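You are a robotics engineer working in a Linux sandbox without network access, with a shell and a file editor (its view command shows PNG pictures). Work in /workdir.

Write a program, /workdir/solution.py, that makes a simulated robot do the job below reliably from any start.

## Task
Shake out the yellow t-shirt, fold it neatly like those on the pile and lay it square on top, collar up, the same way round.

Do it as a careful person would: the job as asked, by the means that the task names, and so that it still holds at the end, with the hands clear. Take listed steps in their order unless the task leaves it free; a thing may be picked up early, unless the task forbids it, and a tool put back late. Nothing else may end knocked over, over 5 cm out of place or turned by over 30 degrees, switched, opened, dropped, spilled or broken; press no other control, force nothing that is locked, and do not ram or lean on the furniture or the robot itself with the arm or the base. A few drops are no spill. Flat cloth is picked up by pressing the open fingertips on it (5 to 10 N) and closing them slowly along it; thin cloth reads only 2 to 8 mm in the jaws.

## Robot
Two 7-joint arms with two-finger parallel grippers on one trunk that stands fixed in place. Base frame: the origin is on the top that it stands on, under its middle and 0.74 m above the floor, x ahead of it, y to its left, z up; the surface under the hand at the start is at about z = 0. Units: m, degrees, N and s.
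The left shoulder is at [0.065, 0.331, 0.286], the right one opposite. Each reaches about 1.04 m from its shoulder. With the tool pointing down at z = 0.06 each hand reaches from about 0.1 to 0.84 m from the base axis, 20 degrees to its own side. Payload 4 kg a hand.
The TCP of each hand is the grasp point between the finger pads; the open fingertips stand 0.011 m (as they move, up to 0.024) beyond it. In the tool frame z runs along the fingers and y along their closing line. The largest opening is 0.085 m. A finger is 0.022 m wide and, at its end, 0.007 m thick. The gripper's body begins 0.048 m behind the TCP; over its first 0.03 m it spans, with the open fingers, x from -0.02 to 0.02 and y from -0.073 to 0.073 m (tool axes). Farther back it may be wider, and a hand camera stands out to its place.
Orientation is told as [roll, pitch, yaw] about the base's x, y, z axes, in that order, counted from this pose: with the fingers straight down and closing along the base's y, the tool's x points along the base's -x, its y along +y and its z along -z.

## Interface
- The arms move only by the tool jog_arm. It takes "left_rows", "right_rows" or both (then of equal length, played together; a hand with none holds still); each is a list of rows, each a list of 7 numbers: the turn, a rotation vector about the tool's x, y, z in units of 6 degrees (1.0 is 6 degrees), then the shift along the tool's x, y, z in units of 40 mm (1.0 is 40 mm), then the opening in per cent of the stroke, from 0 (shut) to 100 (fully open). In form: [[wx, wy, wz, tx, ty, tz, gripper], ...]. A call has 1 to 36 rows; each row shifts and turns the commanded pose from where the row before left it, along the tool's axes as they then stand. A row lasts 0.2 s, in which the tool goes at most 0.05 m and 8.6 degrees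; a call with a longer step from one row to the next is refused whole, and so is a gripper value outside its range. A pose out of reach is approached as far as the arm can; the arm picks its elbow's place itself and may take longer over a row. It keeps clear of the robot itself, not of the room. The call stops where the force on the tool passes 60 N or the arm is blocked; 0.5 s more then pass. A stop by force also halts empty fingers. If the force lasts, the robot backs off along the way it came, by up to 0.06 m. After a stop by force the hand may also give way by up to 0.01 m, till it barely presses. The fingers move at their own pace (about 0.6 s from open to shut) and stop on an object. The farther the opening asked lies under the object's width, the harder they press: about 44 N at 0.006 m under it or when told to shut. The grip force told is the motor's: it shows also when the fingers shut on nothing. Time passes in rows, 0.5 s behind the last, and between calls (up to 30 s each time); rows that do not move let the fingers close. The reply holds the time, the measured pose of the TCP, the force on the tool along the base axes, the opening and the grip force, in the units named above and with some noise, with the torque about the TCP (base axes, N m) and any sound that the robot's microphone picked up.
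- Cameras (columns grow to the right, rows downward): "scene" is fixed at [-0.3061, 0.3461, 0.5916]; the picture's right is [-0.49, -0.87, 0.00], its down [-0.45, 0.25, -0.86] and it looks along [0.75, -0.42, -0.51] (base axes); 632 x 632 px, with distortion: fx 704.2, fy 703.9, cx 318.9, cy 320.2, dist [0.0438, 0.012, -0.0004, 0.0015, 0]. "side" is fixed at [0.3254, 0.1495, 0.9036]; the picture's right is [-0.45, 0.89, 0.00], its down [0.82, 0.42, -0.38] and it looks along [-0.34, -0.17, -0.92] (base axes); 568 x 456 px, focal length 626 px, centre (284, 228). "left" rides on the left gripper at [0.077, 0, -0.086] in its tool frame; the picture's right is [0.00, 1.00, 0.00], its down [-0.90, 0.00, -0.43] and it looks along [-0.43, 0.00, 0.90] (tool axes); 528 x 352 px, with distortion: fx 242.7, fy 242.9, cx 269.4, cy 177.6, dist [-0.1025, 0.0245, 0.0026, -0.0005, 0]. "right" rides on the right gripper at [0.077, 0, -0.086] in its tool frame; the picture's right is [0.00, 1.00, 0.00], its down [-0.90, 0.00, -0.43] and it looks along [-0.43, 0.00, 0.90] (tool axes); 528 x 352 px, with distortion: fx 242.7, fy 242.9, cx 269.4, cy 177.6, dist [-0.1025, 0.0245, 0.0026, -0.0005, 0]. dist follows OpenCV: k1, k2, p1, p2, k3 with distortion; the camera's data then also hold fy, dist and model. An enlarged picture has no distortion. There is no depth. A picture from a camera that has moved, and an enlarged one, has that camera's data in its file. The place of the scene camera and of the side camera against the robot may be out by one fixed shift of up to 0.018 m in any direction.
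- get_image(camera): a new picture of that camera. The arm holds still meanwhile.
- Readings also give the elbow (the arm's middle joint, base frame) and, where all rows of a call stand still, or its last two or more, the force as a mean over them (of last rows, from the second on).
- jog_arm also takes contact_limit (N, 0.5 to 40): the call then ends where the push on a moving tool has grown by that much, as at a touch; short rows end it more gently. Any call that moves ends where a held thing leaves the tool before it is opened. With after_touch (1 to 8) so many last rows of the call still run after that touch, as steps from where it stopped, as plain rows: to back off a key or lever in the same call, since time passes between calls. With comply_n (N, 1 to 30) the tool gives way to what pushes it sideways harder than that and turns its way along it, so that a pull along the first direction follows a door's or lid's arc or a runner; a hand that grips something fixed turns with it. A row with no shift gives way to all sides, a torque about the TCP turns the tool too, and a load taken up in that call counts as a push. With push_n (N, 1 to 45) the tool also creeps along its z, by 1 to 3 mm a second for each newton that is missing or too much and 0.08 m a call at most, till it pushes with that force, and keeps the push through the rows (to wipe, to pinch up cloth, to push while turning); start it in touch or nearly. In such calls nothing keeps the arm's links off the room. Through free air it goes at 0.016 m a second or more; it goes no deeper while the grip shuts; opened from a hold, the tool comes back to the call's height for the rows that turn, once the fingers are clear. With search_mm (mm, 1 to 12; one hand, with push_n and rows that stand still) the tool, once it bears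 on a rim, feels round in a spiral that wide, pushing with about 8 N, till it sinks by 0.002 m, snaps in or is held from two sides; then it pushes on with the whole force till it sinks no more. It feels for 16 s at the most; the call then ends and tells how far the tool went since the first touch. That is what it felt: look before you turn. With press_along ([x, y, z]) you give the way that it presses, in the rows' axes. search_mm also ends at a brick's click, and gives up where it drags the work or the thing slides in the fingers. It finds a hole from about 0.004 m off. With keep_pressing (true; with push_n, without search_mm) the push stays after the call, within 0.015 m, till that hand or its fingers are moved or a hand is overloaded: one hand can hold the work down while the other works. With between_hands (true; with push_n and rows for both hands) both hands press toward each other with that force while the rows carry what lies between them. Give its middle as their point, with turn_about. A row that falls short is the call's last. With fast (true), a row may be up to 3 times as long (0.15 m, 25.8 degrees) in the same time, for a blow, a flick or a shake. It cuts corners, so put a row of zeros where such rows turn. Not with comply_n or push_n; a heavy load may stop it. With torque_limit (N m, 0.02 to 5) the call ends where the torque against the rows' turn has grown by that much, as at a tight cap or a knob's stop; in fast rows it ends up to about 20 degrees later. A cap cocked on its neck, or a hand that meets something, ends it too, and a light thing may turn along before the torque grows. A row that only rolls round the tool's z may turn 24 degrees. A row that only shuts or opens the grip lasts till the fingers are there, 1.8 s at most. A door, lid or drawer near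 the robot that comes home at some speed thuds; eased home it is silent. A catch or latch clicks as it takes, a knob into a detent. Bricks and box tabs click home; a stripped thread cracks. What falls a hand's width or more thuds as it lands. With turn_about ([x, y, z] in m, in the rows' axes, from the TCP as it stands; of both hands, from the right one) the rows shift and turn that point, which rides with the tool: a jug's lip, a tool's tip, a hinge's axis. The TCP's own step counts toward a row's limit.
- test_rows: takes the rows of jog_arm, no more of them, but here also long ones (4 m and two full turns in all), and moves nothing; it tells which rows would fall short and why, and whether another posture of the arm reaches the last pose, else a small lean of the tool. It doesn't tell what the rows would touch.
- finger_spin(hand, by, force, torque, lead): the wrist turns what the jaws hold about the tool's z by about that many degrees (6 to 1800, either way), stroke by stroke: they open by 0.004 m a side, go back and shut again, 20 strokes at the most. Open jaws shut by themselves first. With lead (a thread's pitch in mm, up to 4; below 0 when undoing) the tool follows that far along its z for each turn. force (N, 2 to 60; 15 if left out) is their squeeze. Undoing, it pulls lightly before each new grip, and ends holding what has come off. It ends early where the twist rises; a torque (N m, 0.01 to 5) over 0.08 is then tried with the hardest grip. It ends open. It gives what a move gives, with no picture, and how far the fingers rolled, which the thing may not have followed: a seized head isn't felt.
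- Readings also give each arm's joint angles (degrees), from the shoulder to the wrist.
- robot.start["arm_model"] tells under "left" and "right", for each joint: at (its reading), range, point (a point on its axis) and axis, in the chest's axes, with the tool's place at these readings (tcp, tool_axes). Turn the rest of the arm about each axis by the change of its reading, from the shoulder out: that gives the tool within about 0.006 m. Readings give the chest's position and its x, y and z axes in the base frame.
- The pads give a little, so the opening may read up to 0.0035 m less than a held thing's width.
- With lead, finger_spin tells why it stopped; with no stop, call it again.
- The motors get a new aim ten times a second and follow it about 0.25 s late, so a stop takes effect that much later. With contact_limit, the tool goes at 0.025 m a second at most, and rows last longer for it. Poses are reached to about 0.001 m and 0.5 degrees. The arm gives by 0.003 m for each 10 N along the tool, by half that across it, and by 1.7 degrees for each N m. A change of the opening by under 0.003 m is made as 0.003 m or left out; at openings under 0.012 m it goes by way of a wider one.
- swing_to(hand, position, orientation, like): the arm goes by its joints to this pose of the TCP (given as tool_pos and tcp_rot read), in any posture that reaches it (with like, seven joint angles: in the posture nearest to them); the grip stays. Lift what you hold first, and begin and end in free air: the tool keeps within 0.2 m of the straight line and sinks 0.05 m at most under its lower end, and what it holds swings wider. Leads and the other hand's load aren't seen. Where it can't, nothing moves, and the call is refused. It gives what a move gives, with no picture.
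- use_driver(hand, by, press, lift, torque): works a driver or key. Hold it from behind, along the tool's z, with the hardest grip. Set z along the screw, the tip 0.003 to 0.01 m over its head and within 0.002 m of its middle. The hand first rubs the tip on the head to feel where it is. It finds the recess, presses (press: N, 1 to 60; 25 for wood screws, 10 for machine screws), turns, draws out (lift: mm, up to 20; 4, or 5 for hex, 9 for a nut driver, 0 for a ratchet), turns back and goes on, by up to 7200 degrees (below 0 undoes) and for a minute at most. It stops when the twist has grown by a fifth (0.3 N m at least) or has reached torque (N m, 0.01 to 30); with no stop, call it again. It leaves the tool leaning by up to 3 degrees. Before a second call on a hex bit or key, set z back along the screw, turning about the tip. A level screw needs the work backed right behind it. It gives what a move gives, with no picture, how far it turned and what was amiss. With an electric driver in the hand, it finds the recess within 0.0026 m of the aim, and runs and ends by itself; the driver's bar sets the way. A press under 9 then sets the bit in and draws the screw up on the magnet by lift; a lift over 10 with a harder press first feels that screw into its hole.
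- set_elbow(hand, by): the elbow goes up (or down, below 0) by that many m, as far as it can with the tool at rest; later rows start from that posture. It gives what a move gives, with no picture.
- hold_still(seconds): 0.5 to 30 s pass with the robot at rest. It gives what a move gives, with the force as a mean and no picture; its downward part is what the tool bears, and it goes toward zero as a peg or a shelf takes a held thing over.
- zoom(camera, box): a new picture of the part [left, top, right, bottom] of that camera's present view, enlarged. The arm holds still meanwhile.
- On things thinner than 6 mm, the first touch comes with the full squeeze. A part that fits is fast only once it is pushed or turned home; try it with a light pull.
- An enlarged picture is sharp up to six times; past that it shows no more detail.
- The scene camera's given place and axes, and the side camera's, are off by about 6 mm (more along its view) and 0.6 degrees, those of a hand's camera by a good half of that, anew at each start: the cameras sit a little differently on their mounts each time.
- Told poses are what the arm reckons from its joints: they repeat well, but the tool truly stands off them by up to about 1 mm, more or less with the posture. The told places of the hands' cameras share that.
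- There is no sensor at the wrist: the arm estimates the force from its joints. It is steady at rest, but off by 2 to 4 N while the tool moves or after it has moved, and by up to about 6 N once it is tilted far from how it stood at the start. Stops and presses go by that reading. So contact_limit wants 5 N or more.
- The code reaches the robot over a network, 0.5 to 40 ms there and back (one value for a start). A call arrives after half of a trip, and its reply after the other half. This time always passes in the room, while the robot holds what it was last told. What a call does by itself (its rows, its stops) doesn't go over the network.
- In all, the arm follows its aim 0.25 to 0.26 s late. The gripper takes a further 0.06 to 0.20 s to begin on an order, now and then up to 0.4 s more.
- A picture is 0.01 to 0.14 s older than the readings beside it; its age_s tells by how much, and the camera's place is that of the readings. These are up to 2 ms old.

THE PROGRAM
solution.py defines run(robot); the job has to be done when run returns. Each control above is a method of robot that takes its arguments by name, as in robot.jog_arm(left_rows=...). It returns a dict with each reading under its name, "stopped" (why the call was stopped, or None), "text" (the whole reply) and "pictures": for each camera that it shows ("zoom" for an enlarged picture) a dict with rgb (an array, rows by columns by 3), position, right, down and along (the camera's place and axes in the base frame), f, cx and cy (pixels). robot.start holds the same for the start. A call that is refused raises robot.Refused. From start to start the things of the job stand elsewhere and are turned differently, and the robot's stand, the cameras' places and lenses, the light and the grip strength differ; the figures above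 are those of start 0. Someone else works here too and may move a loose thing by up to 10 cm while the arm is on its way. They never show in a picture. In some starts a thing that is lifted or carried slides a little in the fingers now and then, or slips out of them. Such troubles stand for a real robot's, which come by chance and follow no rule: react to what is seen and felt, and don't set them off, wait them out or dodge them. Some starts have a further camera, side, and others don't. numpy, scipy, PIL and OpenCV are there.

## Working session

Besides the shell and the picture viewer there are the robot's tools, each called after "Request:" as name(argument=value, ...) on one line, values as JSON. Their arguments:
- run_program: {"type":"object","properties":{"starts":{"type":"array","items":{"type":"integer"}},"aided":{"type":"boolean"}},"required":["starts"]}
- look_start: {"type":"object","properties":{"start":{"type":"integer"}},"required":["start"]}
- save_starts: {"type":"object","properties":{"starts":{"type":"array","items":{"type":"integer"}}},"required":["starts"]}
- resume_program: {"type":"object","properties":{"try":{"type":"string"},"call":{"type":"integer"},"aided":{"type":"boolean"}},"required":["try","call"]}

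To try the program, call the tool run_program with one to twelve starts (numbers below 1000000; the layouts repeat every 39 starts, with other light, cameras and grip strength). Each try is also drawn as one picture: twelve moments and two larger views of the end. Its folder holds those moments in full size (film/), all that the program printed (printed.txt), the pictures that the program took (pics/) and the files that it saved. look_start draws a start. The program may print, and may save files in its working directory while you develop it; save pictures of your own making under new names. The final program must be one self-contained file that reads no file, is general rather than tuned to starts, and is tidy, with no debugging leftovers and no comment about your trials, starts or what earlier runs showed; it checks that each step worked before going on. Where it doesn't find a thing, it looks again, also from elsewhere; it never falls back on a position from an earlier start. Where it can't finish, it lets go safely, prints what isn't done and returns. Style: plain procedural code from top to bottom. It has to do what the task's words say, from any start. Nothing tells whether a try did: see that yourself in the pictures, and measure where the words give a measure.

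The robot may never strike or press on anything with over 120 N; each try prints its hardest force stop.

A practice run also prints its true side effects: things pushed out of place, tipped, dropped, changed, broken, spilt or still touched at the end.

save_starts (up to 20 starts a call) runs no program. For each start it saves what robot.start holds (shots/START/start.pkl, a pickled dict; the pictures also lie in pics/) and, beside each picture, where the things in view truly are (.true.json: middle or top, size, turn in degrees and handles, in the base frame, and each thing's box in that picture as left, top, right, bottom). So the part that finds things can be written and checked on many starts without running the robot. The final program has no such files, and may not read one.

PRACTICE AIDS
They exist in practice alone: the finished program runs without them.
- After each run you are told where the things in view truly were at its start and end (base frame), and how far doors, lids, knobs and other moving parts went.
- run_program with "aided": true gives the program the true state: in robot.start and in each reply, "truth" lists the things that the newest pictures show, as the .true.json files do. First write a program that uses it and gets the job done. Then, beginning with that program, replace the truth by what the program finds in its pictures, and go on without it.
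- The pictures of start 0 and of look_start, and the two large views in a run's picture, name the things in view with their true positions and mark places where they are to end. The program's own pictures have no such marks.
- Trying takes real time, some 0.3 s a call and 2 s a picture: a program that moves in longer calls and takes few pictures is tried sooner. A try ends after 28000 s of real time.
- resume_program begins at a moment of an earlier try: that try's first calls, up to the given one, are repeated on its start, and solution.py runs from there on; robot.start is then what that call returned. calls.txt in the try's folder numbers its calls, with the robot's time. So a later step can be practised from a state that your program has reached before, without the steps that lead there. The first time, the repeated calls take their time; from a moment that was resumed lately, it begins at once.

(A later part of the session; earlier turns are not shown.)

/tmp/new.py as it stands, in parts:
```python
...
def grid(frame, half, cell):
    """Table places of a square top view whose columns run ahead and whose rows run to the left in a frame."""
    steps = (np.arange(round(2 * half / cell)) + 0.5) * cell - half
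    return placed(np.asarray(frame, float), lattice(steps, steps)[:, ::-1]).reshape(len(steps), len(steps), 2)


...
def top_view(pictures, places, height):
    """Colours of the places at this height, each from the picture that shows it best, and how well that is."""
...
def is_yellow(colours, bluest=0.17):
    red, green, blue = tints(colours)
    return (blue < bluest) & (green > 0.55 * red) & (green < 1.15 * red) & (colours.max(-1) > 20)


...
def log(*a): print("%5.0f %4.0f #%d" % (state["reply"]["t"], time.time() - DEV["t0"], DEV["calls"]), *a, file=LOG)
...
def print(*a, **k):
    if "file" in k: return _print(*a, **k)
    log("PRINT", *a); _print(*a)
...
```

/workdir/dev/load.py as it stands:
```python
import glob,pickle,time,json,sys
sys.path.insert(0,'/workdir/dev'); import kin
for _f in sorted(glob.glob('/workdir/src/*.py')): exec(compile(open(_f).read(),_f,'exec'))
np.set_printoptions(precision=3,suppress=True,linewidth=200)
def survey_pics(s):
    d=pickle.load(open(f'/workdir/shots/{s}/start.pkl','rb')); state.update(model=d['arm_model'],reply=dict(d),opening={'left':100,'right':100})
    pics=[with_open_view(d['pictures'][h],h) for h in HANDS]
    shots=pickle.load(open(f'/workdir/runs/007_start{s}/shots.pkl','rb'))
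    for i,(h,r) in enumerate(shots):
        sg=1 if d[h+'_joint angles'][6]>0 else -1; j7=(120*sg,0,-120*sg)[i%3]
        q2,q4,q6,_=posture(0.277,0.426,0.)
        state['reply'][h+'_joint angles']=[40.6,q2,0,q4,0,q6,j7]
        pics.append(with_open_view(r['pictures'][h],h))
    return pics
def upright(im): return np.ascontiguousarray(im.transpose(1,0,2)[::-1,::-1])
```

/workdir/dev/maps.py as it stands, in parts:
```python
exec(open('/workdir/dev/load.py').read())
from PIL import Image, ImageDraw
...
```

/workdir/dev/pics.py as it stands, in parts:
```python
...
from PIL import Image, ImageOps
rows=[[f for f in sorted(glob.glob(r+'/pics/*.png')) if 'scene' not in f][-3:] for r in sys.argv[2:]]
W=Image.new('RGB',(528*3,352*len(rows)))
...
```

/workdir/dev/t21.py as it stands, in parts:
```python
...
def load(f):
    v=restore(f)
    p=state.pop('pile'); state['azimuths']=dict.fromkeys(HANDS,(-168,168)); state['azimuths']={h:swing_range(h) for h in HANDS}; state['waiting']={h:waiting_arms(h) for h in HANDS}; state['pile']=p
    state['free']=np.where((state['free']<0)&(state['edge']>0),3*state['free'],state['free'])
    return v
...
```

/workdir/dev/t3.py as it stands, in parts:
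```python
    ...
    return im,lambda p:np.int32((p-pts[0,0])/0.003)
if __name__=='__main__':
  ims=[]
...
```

Request:
run_program(starts=[458804,390129,296403,244533,308368,373358,55744,434444,396219,974953,17043,407178], aided=false)

```text
start 458804: the program ran to its end; ended at 816 s after 303 calls; force stops 0; side effects: none; picture: runs/034_start458804/film.png
truly, at the start (base frame, m): yellow t-shirt middle [0.394, 0.146, 0.03], its own corners (two of the hem, then the upper outer ends) [[0.322, 0.181, 0.002], [0.378, 0.12, 0.005], [0.366, 0.064, 0.001], [0.358, 0.244, 0.001]], the middle of its top edge [0.487, 0.102, 0.009], 18% lying open
truly, at the end (base frame, m): yellow t-shirt middle [0.286, -0.316, 0.075], its own corners (two of the hem, then the upper outer ends) [[0.367, -0.284, 0.077], [0.367, -0.371, 0.069], [0.351, -0.35, 0.069], [0.331, -0.286, 0.072]], the middle of its top edge [0.423, -0.307, 0.054], 30% lying open; folded red t-shirt middle [0.297, -0.32, 0.052], turned -90.0 degrees; folded cream t-shirt middle [0.308, -0.321, 0.031], turned -89.0 degrees
not done: the shirt could not be folded and stacked
The yellow shirt lies folded on the pile.

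start 390129: the program ran to its end; ended at 1577 s after 473 calls; force stops 0; side effects: none; picture: runs/034_start390129/film.png
truly, at the start (base frame, m): yellow t-shirt middle [0.105, 0.184, 0.03], its own corners (two of the hem, then the upper outer ends) [[0.041, 0.135, 0.002], [0.121, 0.157, 0.005], [0.165, 0.122, 0.001], [0.001, 0.195, 0.001]], the middle of its top edge [0.185, 0.247, 0.009], 18% lying open; folded red t-shirt middle [0.436, -0.158, 0.052], turned -45.0 degrees; folded cream t-shirt middle [0.445, -0.15, 0.031], turned -44.0 degrees; folded green t-shirt middle [0.436, -0.154, 0.01], turned -46.0 degrees
truly, at the end (base frame, m): yellow t-shirt middle [0.204, 0.338, 0.015], its own corners (two of the hem, then the upper outer ends) [[0.43, 0.122, 0.005], [0.287, 0.346, 0.002], [0.015, 0.493, 0.01], [0.22, 0.36, 0.001]], the middle of its top edge [0.095, 0.477, 0.024], 33% lying open; folded red t-shirt middle [0.436, -0.158, 0.052], turned -45.0 degrees; folded cream t-shirt middle [0.445, -0.15, 0.031], turned -44.0 degrees; folded green t-shirt middle [0.436, -0.154, 0.01], turned -46.0 degrees
trying again: the arm was stopped: stopped in row 9 (right hand): the arm was blocked; the commanded pose is now the measured one
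trying again: the fingers did not get hold of the cloth
trying again: the fingers did not get hold of the cloth
trying again: the fingers did not get hold of the cloth
not done: the shirt could not be folded and stacked
trying again: the fingers did not get hold of the cloth
trying again: the fingers did not get hold of the cloth
trying again: the fingers did not get hold of the cloth
trying again: the fingers did not get hold of the cloth
trying again: the cloth is not in the fingers
not done: the shirt could not be spread out
The job is not done: the yellow shirt does not lie neatly folded on the pile.

start 296403: the program ran to its end; ended at 716 s after 260 calls; force stops 0; side effects: none; picture: runs/034_start296403/film.png
truly, at the start (base frame, m): yellow t-shirt middle [0.251, 0.087, 0.03], its own corners (two of the hem, then the upper outer ends) [[0.194, 0.145, 0.002], [0.226, 0.068, 0.005], [0.196, 0.02, 0.001], [0.249, 0.192, 0.001]], the middle of its top edge [0.323, 0.015, 0.009], 17% lying open
truly, at the end (base frame, m): yellow t-shirt middle [-0.124, -0.188, 0.075], its own corners (two of the hem, then the upper outer ends) [[-0.01, -0.23, 0.087], [-0.062, -0.303, 0.082], [-0.184, -0.238, 0.076], [-0.062, -0.223, 0.075]], the middle of its top edge [-0.04, -0.266, 0.082], 26% lying open; folded red t-shirt middle [-0.123, -0.189, 0.052], turned -135.0 degrees
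trying again: the arm was stopped: stopped in row 17 (right hand): the arm was blocked (upper arm on something outside); the commanded pose is now the measured one
trying again: the arm was stopped: stopped in row 16 (right hand): the arm was blocked (upper arm on something outside); the commanded pose is now the measured one
The yellow shirt lies folded on the pile.

start 244533: the program ran to its end; ended at 1519 s after 508 calls; force stops 0; side effects: none; picture: runs/034_start244533/film.png
truly, at the start (base frame, m): yellow t-shirt middle [0.251, 0.087, 0.03], its own corners (two of the hem, then the upper outer ends) [[0.194, 0.145, 0.002], [0.226, 0.068, 0.005], [0.196, 0.02, 0.001], [0.249, 0.192, 0.001]], the middle of its top edge [0.323, 0.015, 0.009], 17% lying open
truly, at the end (base frame, m): yellow t-shirt middle [0.29, 0.093, 0.014], its own corners (two of the hem, then the upper outer ends) [[0.266, 0.21, 0.002], [0.41, 0.317, 0.002], [0.319, 0.265, 0.041], [0.185, 0.008, 0.009]], the middle of its top edge [0.181, 0.032, 0.012], 40% lying open; folded red t-shirt middle [-0.123, -0.189, 0.052], turned -135.0 degrees; folded cream t-shirt middle [-0.115, -0.197, 0.031], turned -134.0 degrees; folded green t-shirt middle [-0.119, -0.189, 0.01], turned -136.0 degrees
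not done: the shirt could not be spread out
The job is not done: the yellow shirt does not lie neatly folded on the pile.

start 308368: the program ran to its end; ended at 559 s after 198 calls; force stops 0; side effects: none; picture: runs/034_start308368/film.png
truly, at the start (base frame, m): yellow t-shirt middle [0.357, 0.156, 0.03], its own corners (two of the hem, then the upper outer ends) [[0.276, 0.161, 0.002], [0.351, 0.126, 0.005], [0.362, 0.07, 0.001], [0.285, 0.233, 0.001]], the middle of its top edge [0.458, 0.152, 0.009], 18% lying open; folded red t-shirt middle [0.347, -0.32, 0.052], turned -90.0 degrees; folded cream t-shirt middle [0.358, -0.321, 0.031], turned -89.0 degrees
truly, at the end (base frame, m): yellow t-shirt middle [0.33, -0.32, 0.074], its own corners (two of the hem, then the upper outer ends) [[0.387, -0.244, 0.073], [0.4, -0.388, 0.067], [0.372, -0.363, 0.068], [0.389, -0.292, 0.064]], the middle of its top edge [0.475, -0.34, 0.049], 33% lying open; folded red t-shirt middle [0.347, -0.32, 0.052], turned -90.0 degrees; folded cream t-shirt middle [0.358, -0.321, 0.031], turned -89.0 degrees; folded green t-shirt middle [0.35, -0.318, 0.01], turned -91.0 degrees
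The yellow shirt lies folded on the pile.

start 373358: the program ran to its end; ended at 625 s after 217 calls; force stops 0; side effects: none; picture: runs/034_start373358/film.png
truly, at the start (base frame, m): yellow t-shirt middle [0.401, 0.138, 0.03], its own corners (two of the hem, then the upper outer ends) [[0.321, 0.133, 0.002], [0.399, 0.108, 0.005], [0.416, 0.053, 0.001], [0.32, 0.205, 0.001]], the middle of its top edge [0.503, 0.146, 0.009], 18% lying open; folded red t-shirt middle [0.347, -0.32, 0.052], turned -90.0 degrees; folded cream t-shirt middle [0.358, -0.321, 0.031], turned -89.0 degrees; folded green t-shirt middle [0.35, -0.318, 0.01], turned -91.0 degrees
truly, at the end (base frame, m): yellow t-shirt middle [0.335, -0.31, 0.075], its own corners (two of the hem, then the upper outer ends) [[0.433, -0.26, 0.072], [0.438, -0.362, 0.076], [0.383, -0.328, 0.068], [0.327, -0.228, 0.076]], the middle of its top edge [0.466, -0.288, 0.06], 30% lying open; folded red t-shirt middle [0.347, -0.32, 0.052], turned -90.0 degrees; folded cream t-shirt middle [0.358, -0.321, 0.031], turned -89.0 degrees; folded green t-shirt middle [0.35, -0.318, 0.01], turned -91.0 degrees
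The yellow shirt lies folded on the pile.

start 55744: the program ran to its end; ended at 1280 s after 464 calls; force stops 0; side effects: none; picture: runs/034_start55744/film.png
truly, at the start (base frame, m): yellow t-shirt middle [0.367, 0.113, 0.03], its own corners (two of the hem, then the upper outer ends) [[0.294, 0.145, 0.002], [0.352, 0.087, 0.005], [0.343, 0.031, 0.001], [0.326, 0.21, 0.001]], the middle of its top edge [0.462, 0.074, 0.009], 18% lying open; folded red t-shirt middle [0.347, -0.32, 0.052], turned -90.0 degrees; folded cream t-shirt middle [0.358, -0.321, 0.031], turned -89.0 degrees
truly, at the end (base frame, m): yellow t-shirt middle [0.338, -0.315, 0.073], its own corners (two of the hem, then the upper outer ends) [[0.439, -0.235, 0.067], [0.434, -0.374, 0.072], [0.368, -0.303, 0.067], [0.392, -0.229, 0.073]], the middle of its top edge [0.471, -0.327, 0.06], 32% lying open; folded red t-shirt middle [0.347, -0.32, 0.052], turned -90.0 degrees; folded cream t-shirt middle [0.358, -0.321, 0.031], turned -89.0 degrees; folded green t-shirt middle [0.35, -0.318, 0.01], turned -91.0 degrees
The yellow shirt lies folded on the pile.

start 434444: the program ran to its end; ended at 527 s after 202 calls; force stops 0; side effects: none; picture: runs/034_start434444/film.png
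truly, at the start (base frame, m): yellow t-shirt middle [0.501, 0.077, 0.03], its own corners (two of the hem, then the upper outer ends) [[0.51, -0.003, 0.002], [0.532, 0.077, 0.005], [0.585, 0.097, 0.001], [0.438, -0.007, 0.001]], the middle of its top edge [0.488, 0.178, 0.009], 18% lying open
truly, at the end (base frame, m): yellow t-shirt middle [0.92, 0.031, 0.075], its own corners (two of the hem, then the upper outer ends) [[0.873, 0.112, 0.067], [1.032, 0.069, 0.068], [1.013, 0.096, 0.064], [0.888, 0.077, 0.069]], the middle of its top edge [0.901, 0.175, 0.056], 30% lying open
trying again: the fingers did not get hold of the cloth
The yellow shirt lies folded on the pile.

start 396219: the program ran to its end; ended at 536 s after 193 calls; force stops 0; side effects: none; picture: runs/034_start396219/film.png
truly, at the start (base frame, m): yellow t-shirt middle [0.279, 0.113, 0.03], its own corners (two of the hem, then the upper outer ends) [[0.259, 0.035, 0.002], [0.307, 0.102, 0.005], [0.364, 0.102, 0.001], [0.19, 0.057, 0.001]], the middle of its top edge [0.302, 0.213, 0.009], 18% lying open; folded red t-shirt middle [0.72, 0.047, 0.052], turned 0.0 degrees; folded cream t-shirt middle [0.721, 0.058, 0.031], turned 1.0 degrees; folded green t-shirt middle [0.717, 0.049, 0.01], turned -1.0 degrees
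truly, at the end (base frame, m): yellow t-shirt middle [0.717, 0.049, 0.074], its own corners (two of the hem, then the upper outer ends) [[0.66, 0.139, 0.069], [0.79, 0.142, 0.07], [0.798, 0.075, 0.071], [0.654, 0.123, 0.083]], the middle of its top edge [0.711, 0.176, 0.047], 30% lying open; folded red t-shirt middle [0.72, 0.047, 0.052], turned 0.0 degrees; folded cream t-shirt middle [0.721, 0.058, 0.031], turned 1.0 degrees
trying again: the arm was stopped: stopped in row 9 (left hand): the arm was blocked (upper arm on something outside); the commanded pose is now the measured one
trying again: the arm was stopped: stopped in row 10 (left hand): the arm was blocked (upper arm on something outside); the commanded pose is now the measured one
The yellow shirt lies folded on the pile.

start 974953: the program ran to its end; ended at 540 s after 195 calls; force stops 0; side effects: none; picture: runs/034_start974953/film.png
truly, at the start (base frame, m): yellow t-shirt middle [0.378, 0.132, 0.03], its own corners (two of the hem, then the upper outer ends) [[0.299, 0.145, 0.002], [0.37, 0.102, 0.005], [0.375, 0.046, 0.001], [0.315, 0.215, 0.001]], the middle of its top edge [0.479, 0.117, 0.009], 18% lying open; folded red t-shirt middle [0.297, -0.37, 0.052], turned -90.0 degrees; folded cream t-shirt middle [0.308, -0.371, 0.031], turned -89.0 degrees; folded green t-shirt middle [0.3, -0.367, 0.01], turned -91.0 degrees
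truly, at the end (base frame, m): yellow t-shirt middle [0.281, -0.365, 0.074], its own corners (two of the hem, then the upper outer ends) [[0.363, -0.3, 0.067], [0.362, -0.422, 0.067], [0.337, -0.332, 0.084], [0.346, -0.327, 0.071]], the middle of its top edge [0.423, -0.37, 0.058], 31% lying open; folded red t-shirt middle [0.297, -0.37, 0.052], turned -90.0 degrees; folded cream t-shirt middle [0.308, -0.371, 0.031], turned -89.0 degrees; folded green t-shirt middle [0.3, -0.367, 0.01], turned -91.0 degrees
The yellow shirt lies folded on the pile.

start 17043: the program ran to its end; ended at 1384 s after 457 calls; force stops 0; side effects: none; picture: runs/034_start17043/film.png
truly, at the start (base frame, m): yellow t-shirt middle [0.197, 0.039, 0.03], its own corners (two of the hem, then the upper outer ends) [[0.125, 0.004, 0.002], [0.208, 0.01, 0.005], [0.244, -0.034, 0.001], [0.097, 0.071, 0.001]], the middle of its top edge [0.288, 0.085, 0.009], 18% lying open; folded red t-shirt middle [0.472, -0.264, 0.052], turned -45.0 degrees; folded cream t-shirt middle [0.48, -0.256, 0.031], turned -44.0 degrees; folded green t-shirt middle [0.472, -0.26, 0.01], turned -46.0 degrees
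truly, at the end (base frame, m): yellow t-shirt middle [0.35, -0.038, 0.012], its own corners (two of the hem, then the upper outer ends) [[0.352, -0.172, 0.025], [0.441, -0.113, 0.008], [0.425, -0.023, 0.008], [0.34, -0.05, 0.017]], the middle of its top edge [0.411, -0.14, 0.002], 28% lying open
trying again: the left hand did not get to its place
trying again: the fingers did not get hold of the cloth
trying again: the fingers did not get hold of the cloth
trying again: the fingers did not get hold of the cloth
trying again: the fingers did not get hold of the cloth
trying again: the fingers did not get hold of the cloth
trying again: the fingers did not get hold of the cloth
trying again: the arm was stopped: stopped in row 9 (left hand): the arm was blocked (upper arm on something outside); the commanded pose is now the measured one
not done: the shirt could not be folded and stacked
The job is not done: the yellow shirt does not lie neatly folded on the pile.

start 407178: the program ran to its end; ended at 467 s after 173 calls; force stops 0; side effects: none; picture: runs/034_start407178/film.png
truly, at the start (base frame, m): yellow t-shirt middle [0.279, 0.113, 0.03], its own corners (two of the hem, then the upper outer ends) [[0.259, 0.035, 0.002], [0.307, 0.102, 0.005], [0.364, 0.102, 0.001], [0.19, 0.057, 0.001]], the middle of its top edge [0.302, 0.213, 0.009], 18% lying open; folded red t-shirt middle [0.72, 0.047, 0.052], turned 0.0 degrees; folded cream t-shirt middle [0.721, 0.058, 0.031], turned 1.0 degrees; folded green t-shirt middle [0.717, 0.049, 0.01], turned -1.0 degrees
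truly, at the end (base frame, m): yellow t-shirt middle [0.725, 0.026, 0.074], its own corners (two of the hem, then the upper outer ends) [[0.67, 0.121, 0.069], [0.823, 0.126, 0.066], [0.814, 0.097, 0.073], [0.643, -0.014, 0.077]], the middle of its top edge [0.724, 0.161, 0.064], 30% lying open; folded red t-shirt middle [0.72, 0.047, 0.052], turned 0.0 degrees; folded cream t-shirt middle [0.721, 0.058, 0.031], turned 1.0 degrees
trying again: the arm was stopped: stopped in row 9 (left hand): the arm was blocked (upper arm on something outside); the commanded pose is now the measured one
while letting go: the arm was stopped: stopped in row 5 (left hand): the arm was blocked (upper arm on something outside); the commanded pose is now the measured one
The yellow shirt lies folded on the pile.
```

```bash
cd /workdir; ls runs/034_start458804 runs/034_start458804/film; for d in runs/034_*; do echo $d $(ls $d/pics | grep png | wc -l) $(ls $d/pics | grep png | tail -3) last call $(tail -1 $d/calls.txt); done; cat runs/034_start458804/pics/$(ls runs/034_start458804/pics | grep json | tail -1) | head -c 700
```

```text
runs/034_start458804:
calls.txt
film
film.png
pics
printed.txt
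solution.py

runs/034_start458804/film:
00_0s.png
01_32s.png
02_81s.png
03_117s.png
04_153s.png
05_197s.png
06_253s.png
07_320s.png
08_401s.png
09_536s.png
10_664s.png
11_816s.png
runs/034_start17043 74 491_right.png 496_left.png 508_right.png last call 455 1384.2 s jog_arm
runs/034_start244533 70 526_left.png 546_left.png 550_right.png last call 508 1519.3 s jog_arm
runs/034_start296403 54 279_left.png 283_right.png 304_right.png last call 260 716.1 s get_image
runs/034_start308368 43 218_left.png 223_left.png 233_left.png last call 198 558.9 s get_image
runs/034_start373358 46 243_right.png 245_left.png 256_left.png last call 217 624.6 s get_image
runs/034_start390129 69 487_left.png 496_left.png 507_left.png last call 470 1576.7 s jog_arm
runs/034_start396219 41 220_left.png 222_left.png 231_left.png last call 193 536.4 s get_image
runs/034_start407178 39 194_left.png 198_left.png 208_left.png last call 173 467.4 s get_image
runs/034_start434444 52 224_left.png 228_left.png 239_left.png last call 202 527.3 s get_image
runs/034_start458804 57 331_left.png 336_left.png 348_left.png last call 303 816.4 s get_image
runs/034_start55744 83 505_right.png 507_left.png 517_left.png last call 464 1279.9 s get_image
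runs/034_start974953 43 216_right.png 218_left.png 230_left.png last call 195 539.9 s get_image
{"position": [0.3158, -0.288, 0.5743], "right": [-0.9244, -0.3814, 0.0007], "down": [-0.3759, 0.9113, 0.1676], "along": [-0.0645, 0.1547, -0.9859], "f": 242.7, "cx": 269.4, "cy": 177.6, "fy": 242.9, "dist": [-0.1025, 0.0245, 0.0026, -0.0005, 0], "model": "radial", "age_s": 0.041}
```

```bash
cd /workdir; cat > dev/ends.py <<'EOF'
# top view of the last picture of clean runs in the true pile frame: python3 dev/ends.py out run_dirs...
import sys,glob,json
sys.argv,args=sys.argv[:1],sys.argv[1:]
exec(open('/workdir/dev/load.py').read())
from PIL import Image
import re
PILE=json.load(open('/workdir/dev/piles.json'))
def pic(f):
    p=json.load(open(f[:-4]+'.json')); p['rgb']=np.array(Image.open(f).convert('RGB')); p['open']=np.pad(np.full((350,526),20,np.float32),1); p['position']=np.array(p['position']); return p
if __name__=='__main__':
  tiles=[]
  for r in args[1:]:
    s=int(r.split('start')[-1]); fr=np.array(PILE[str(s%39)],float); p=pic(sorted(glob.glob(r+'/pics/*.png'))[-1])
    pl=np.ascontiguousarray(grid([*fr[:2],fr[2]-90],0.16,0.001)[::-1]); im=np.ascontiguousarray(top_view([p],pl,0.078)[0])
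    im=cv2.convertScaleAbs(im,alpha=190/max(np.percentile(im.max(-1),95),20))
    cv2.rectangle(im,(160-107,160-122),(160+107,160+122),(255,255,255),1); cv2.rectangle(im,(160-132,160-147),(160+132,160+147),(255,80,80),1)
    cv2.putText(im,'%d L%d'%(s,s%39),(4,16),0,0.55,(255,255,255),2); tiles.append(im)
  n=min(5,len(tiles))
  while len(tiles)%n: tiles.append(tiles[0]*0)
  cv2.imwrite(args[0],np.vstack([np.hstack(tiles[i:i+n]) for i in range(0,len(tiles),n)])[...,::-1])
EOF
python3 - <<'EOF'
import json,glob,pickle,re
P={}
for f in sorted(glob.glob('/workdir/runs/0[0-3]*/log.txt')):
    s=int(f.split('start')[-1].split('/')[0])%39
    m=re.search(r"pile \{.*\} \{'centre': \[([-\d.]+), ([-\d.]+), [\d.]+\], 'yaw': ([-\d.]+)\}",open(f).read())
    if m and str(s) not in P: P[str(s)]=[float(m[1]),float(m[2]),float(m[3])+90]
for s in range(39):
    if str(s) not in P:
        for f in glob.glob(f'/workdir/shots/{s}/pics/*.true.json'):
            for t in json.load(open(f))['things']:
                if t['name']=='folded red t-shirt': P[str(s)]=[*t['centre'][:2],t['yaw']+90]
json.dump(P,open('/workdir/dev/piles.json','w')); print(len(P),[s for s in range(39) if str(s) not in P])
EOF
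python3 dev/ends.py v/c.png runs/034_start{458804,296403,308368,373358,55744,434444,396219,974953,407178}
```

```text
38 [28]
```

View /workdir/v/c.png

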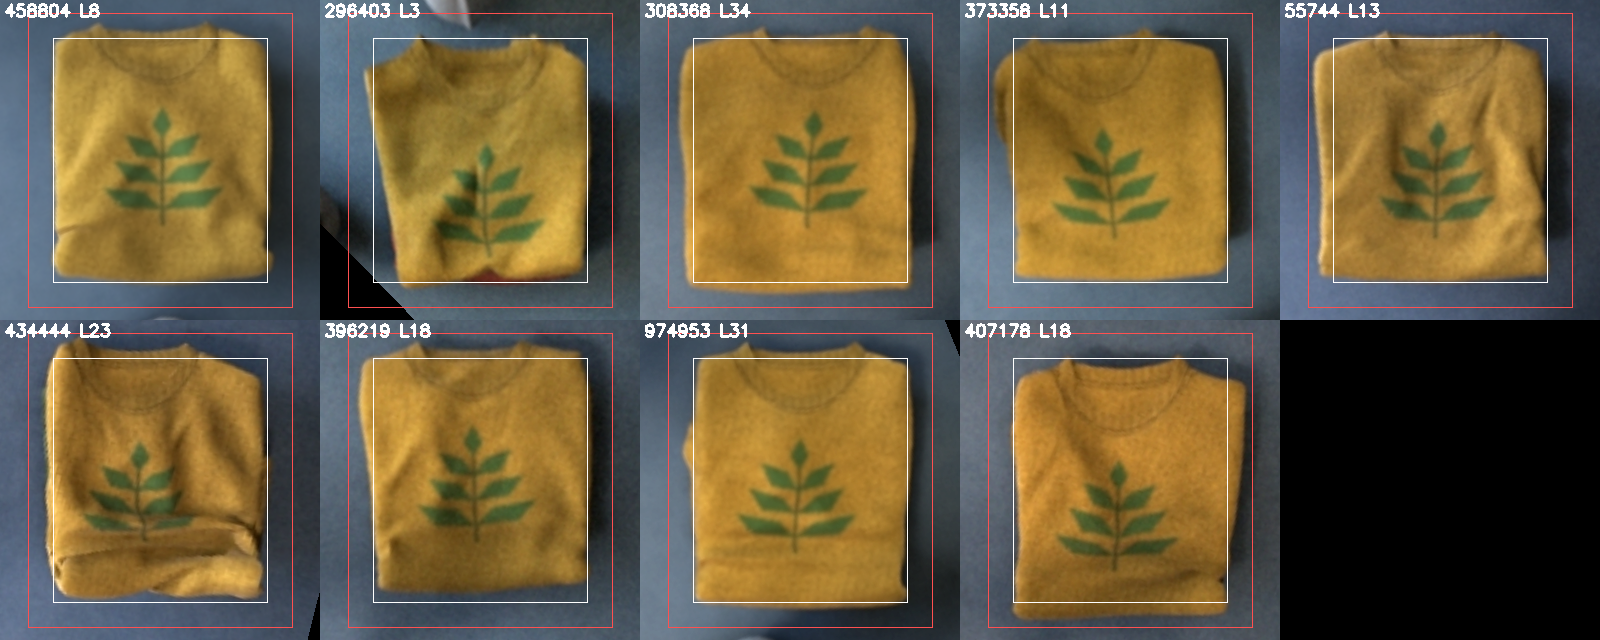

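```bash
cd /workdir; cat > dev/seq.py <<'EOF'
# top views of all saved pictures of a clean run: python3 dev/seq.py out cols px run_dirs...
import sys
a=sys.argv[1:]; sys.argv=sys.argv[:1]
exec(open('/workdir/dev/ends.py').read().split("if __name__")[0])
cols,px=int(a[1]),int(a[2]); tiles=[]
for r in a[3:]:
    for f in sorted(glob.glob(r+'/pics/*.png')):
        n=int(f.split('/')[-1][:3])
        if n<30: continue
        p=pic(f); pl=np.ascontiguousarray(grid([0.33,0.02,-90],0.42,0.84/px)[::-1]); im=np.ascontiguousarray(top_view([p],pl,0.004)[0])
        if is_yellow(im).mean()<0.02: continue
        cv2.putText(im,'%d%s'%(n,f.split('_')[-1][0]),(2,12),0,0.45,(255,255,255),1); tiles.append(im)
    while len(tiles)%cols: tiles.append(tiles[0]*0)
cv2.imwrite(a[0],np.vstack([np.hstack(tiles[i:i+cols]) for i in range(0,len(tiles),cols)])[...,::-1])
EOF
python3 dev/seq.py v/a.png 11 180 runs/034_start55744; python3 dev/seq.py v/b.png 11 180 runs/034_start244533
```

```text
(no output)
```

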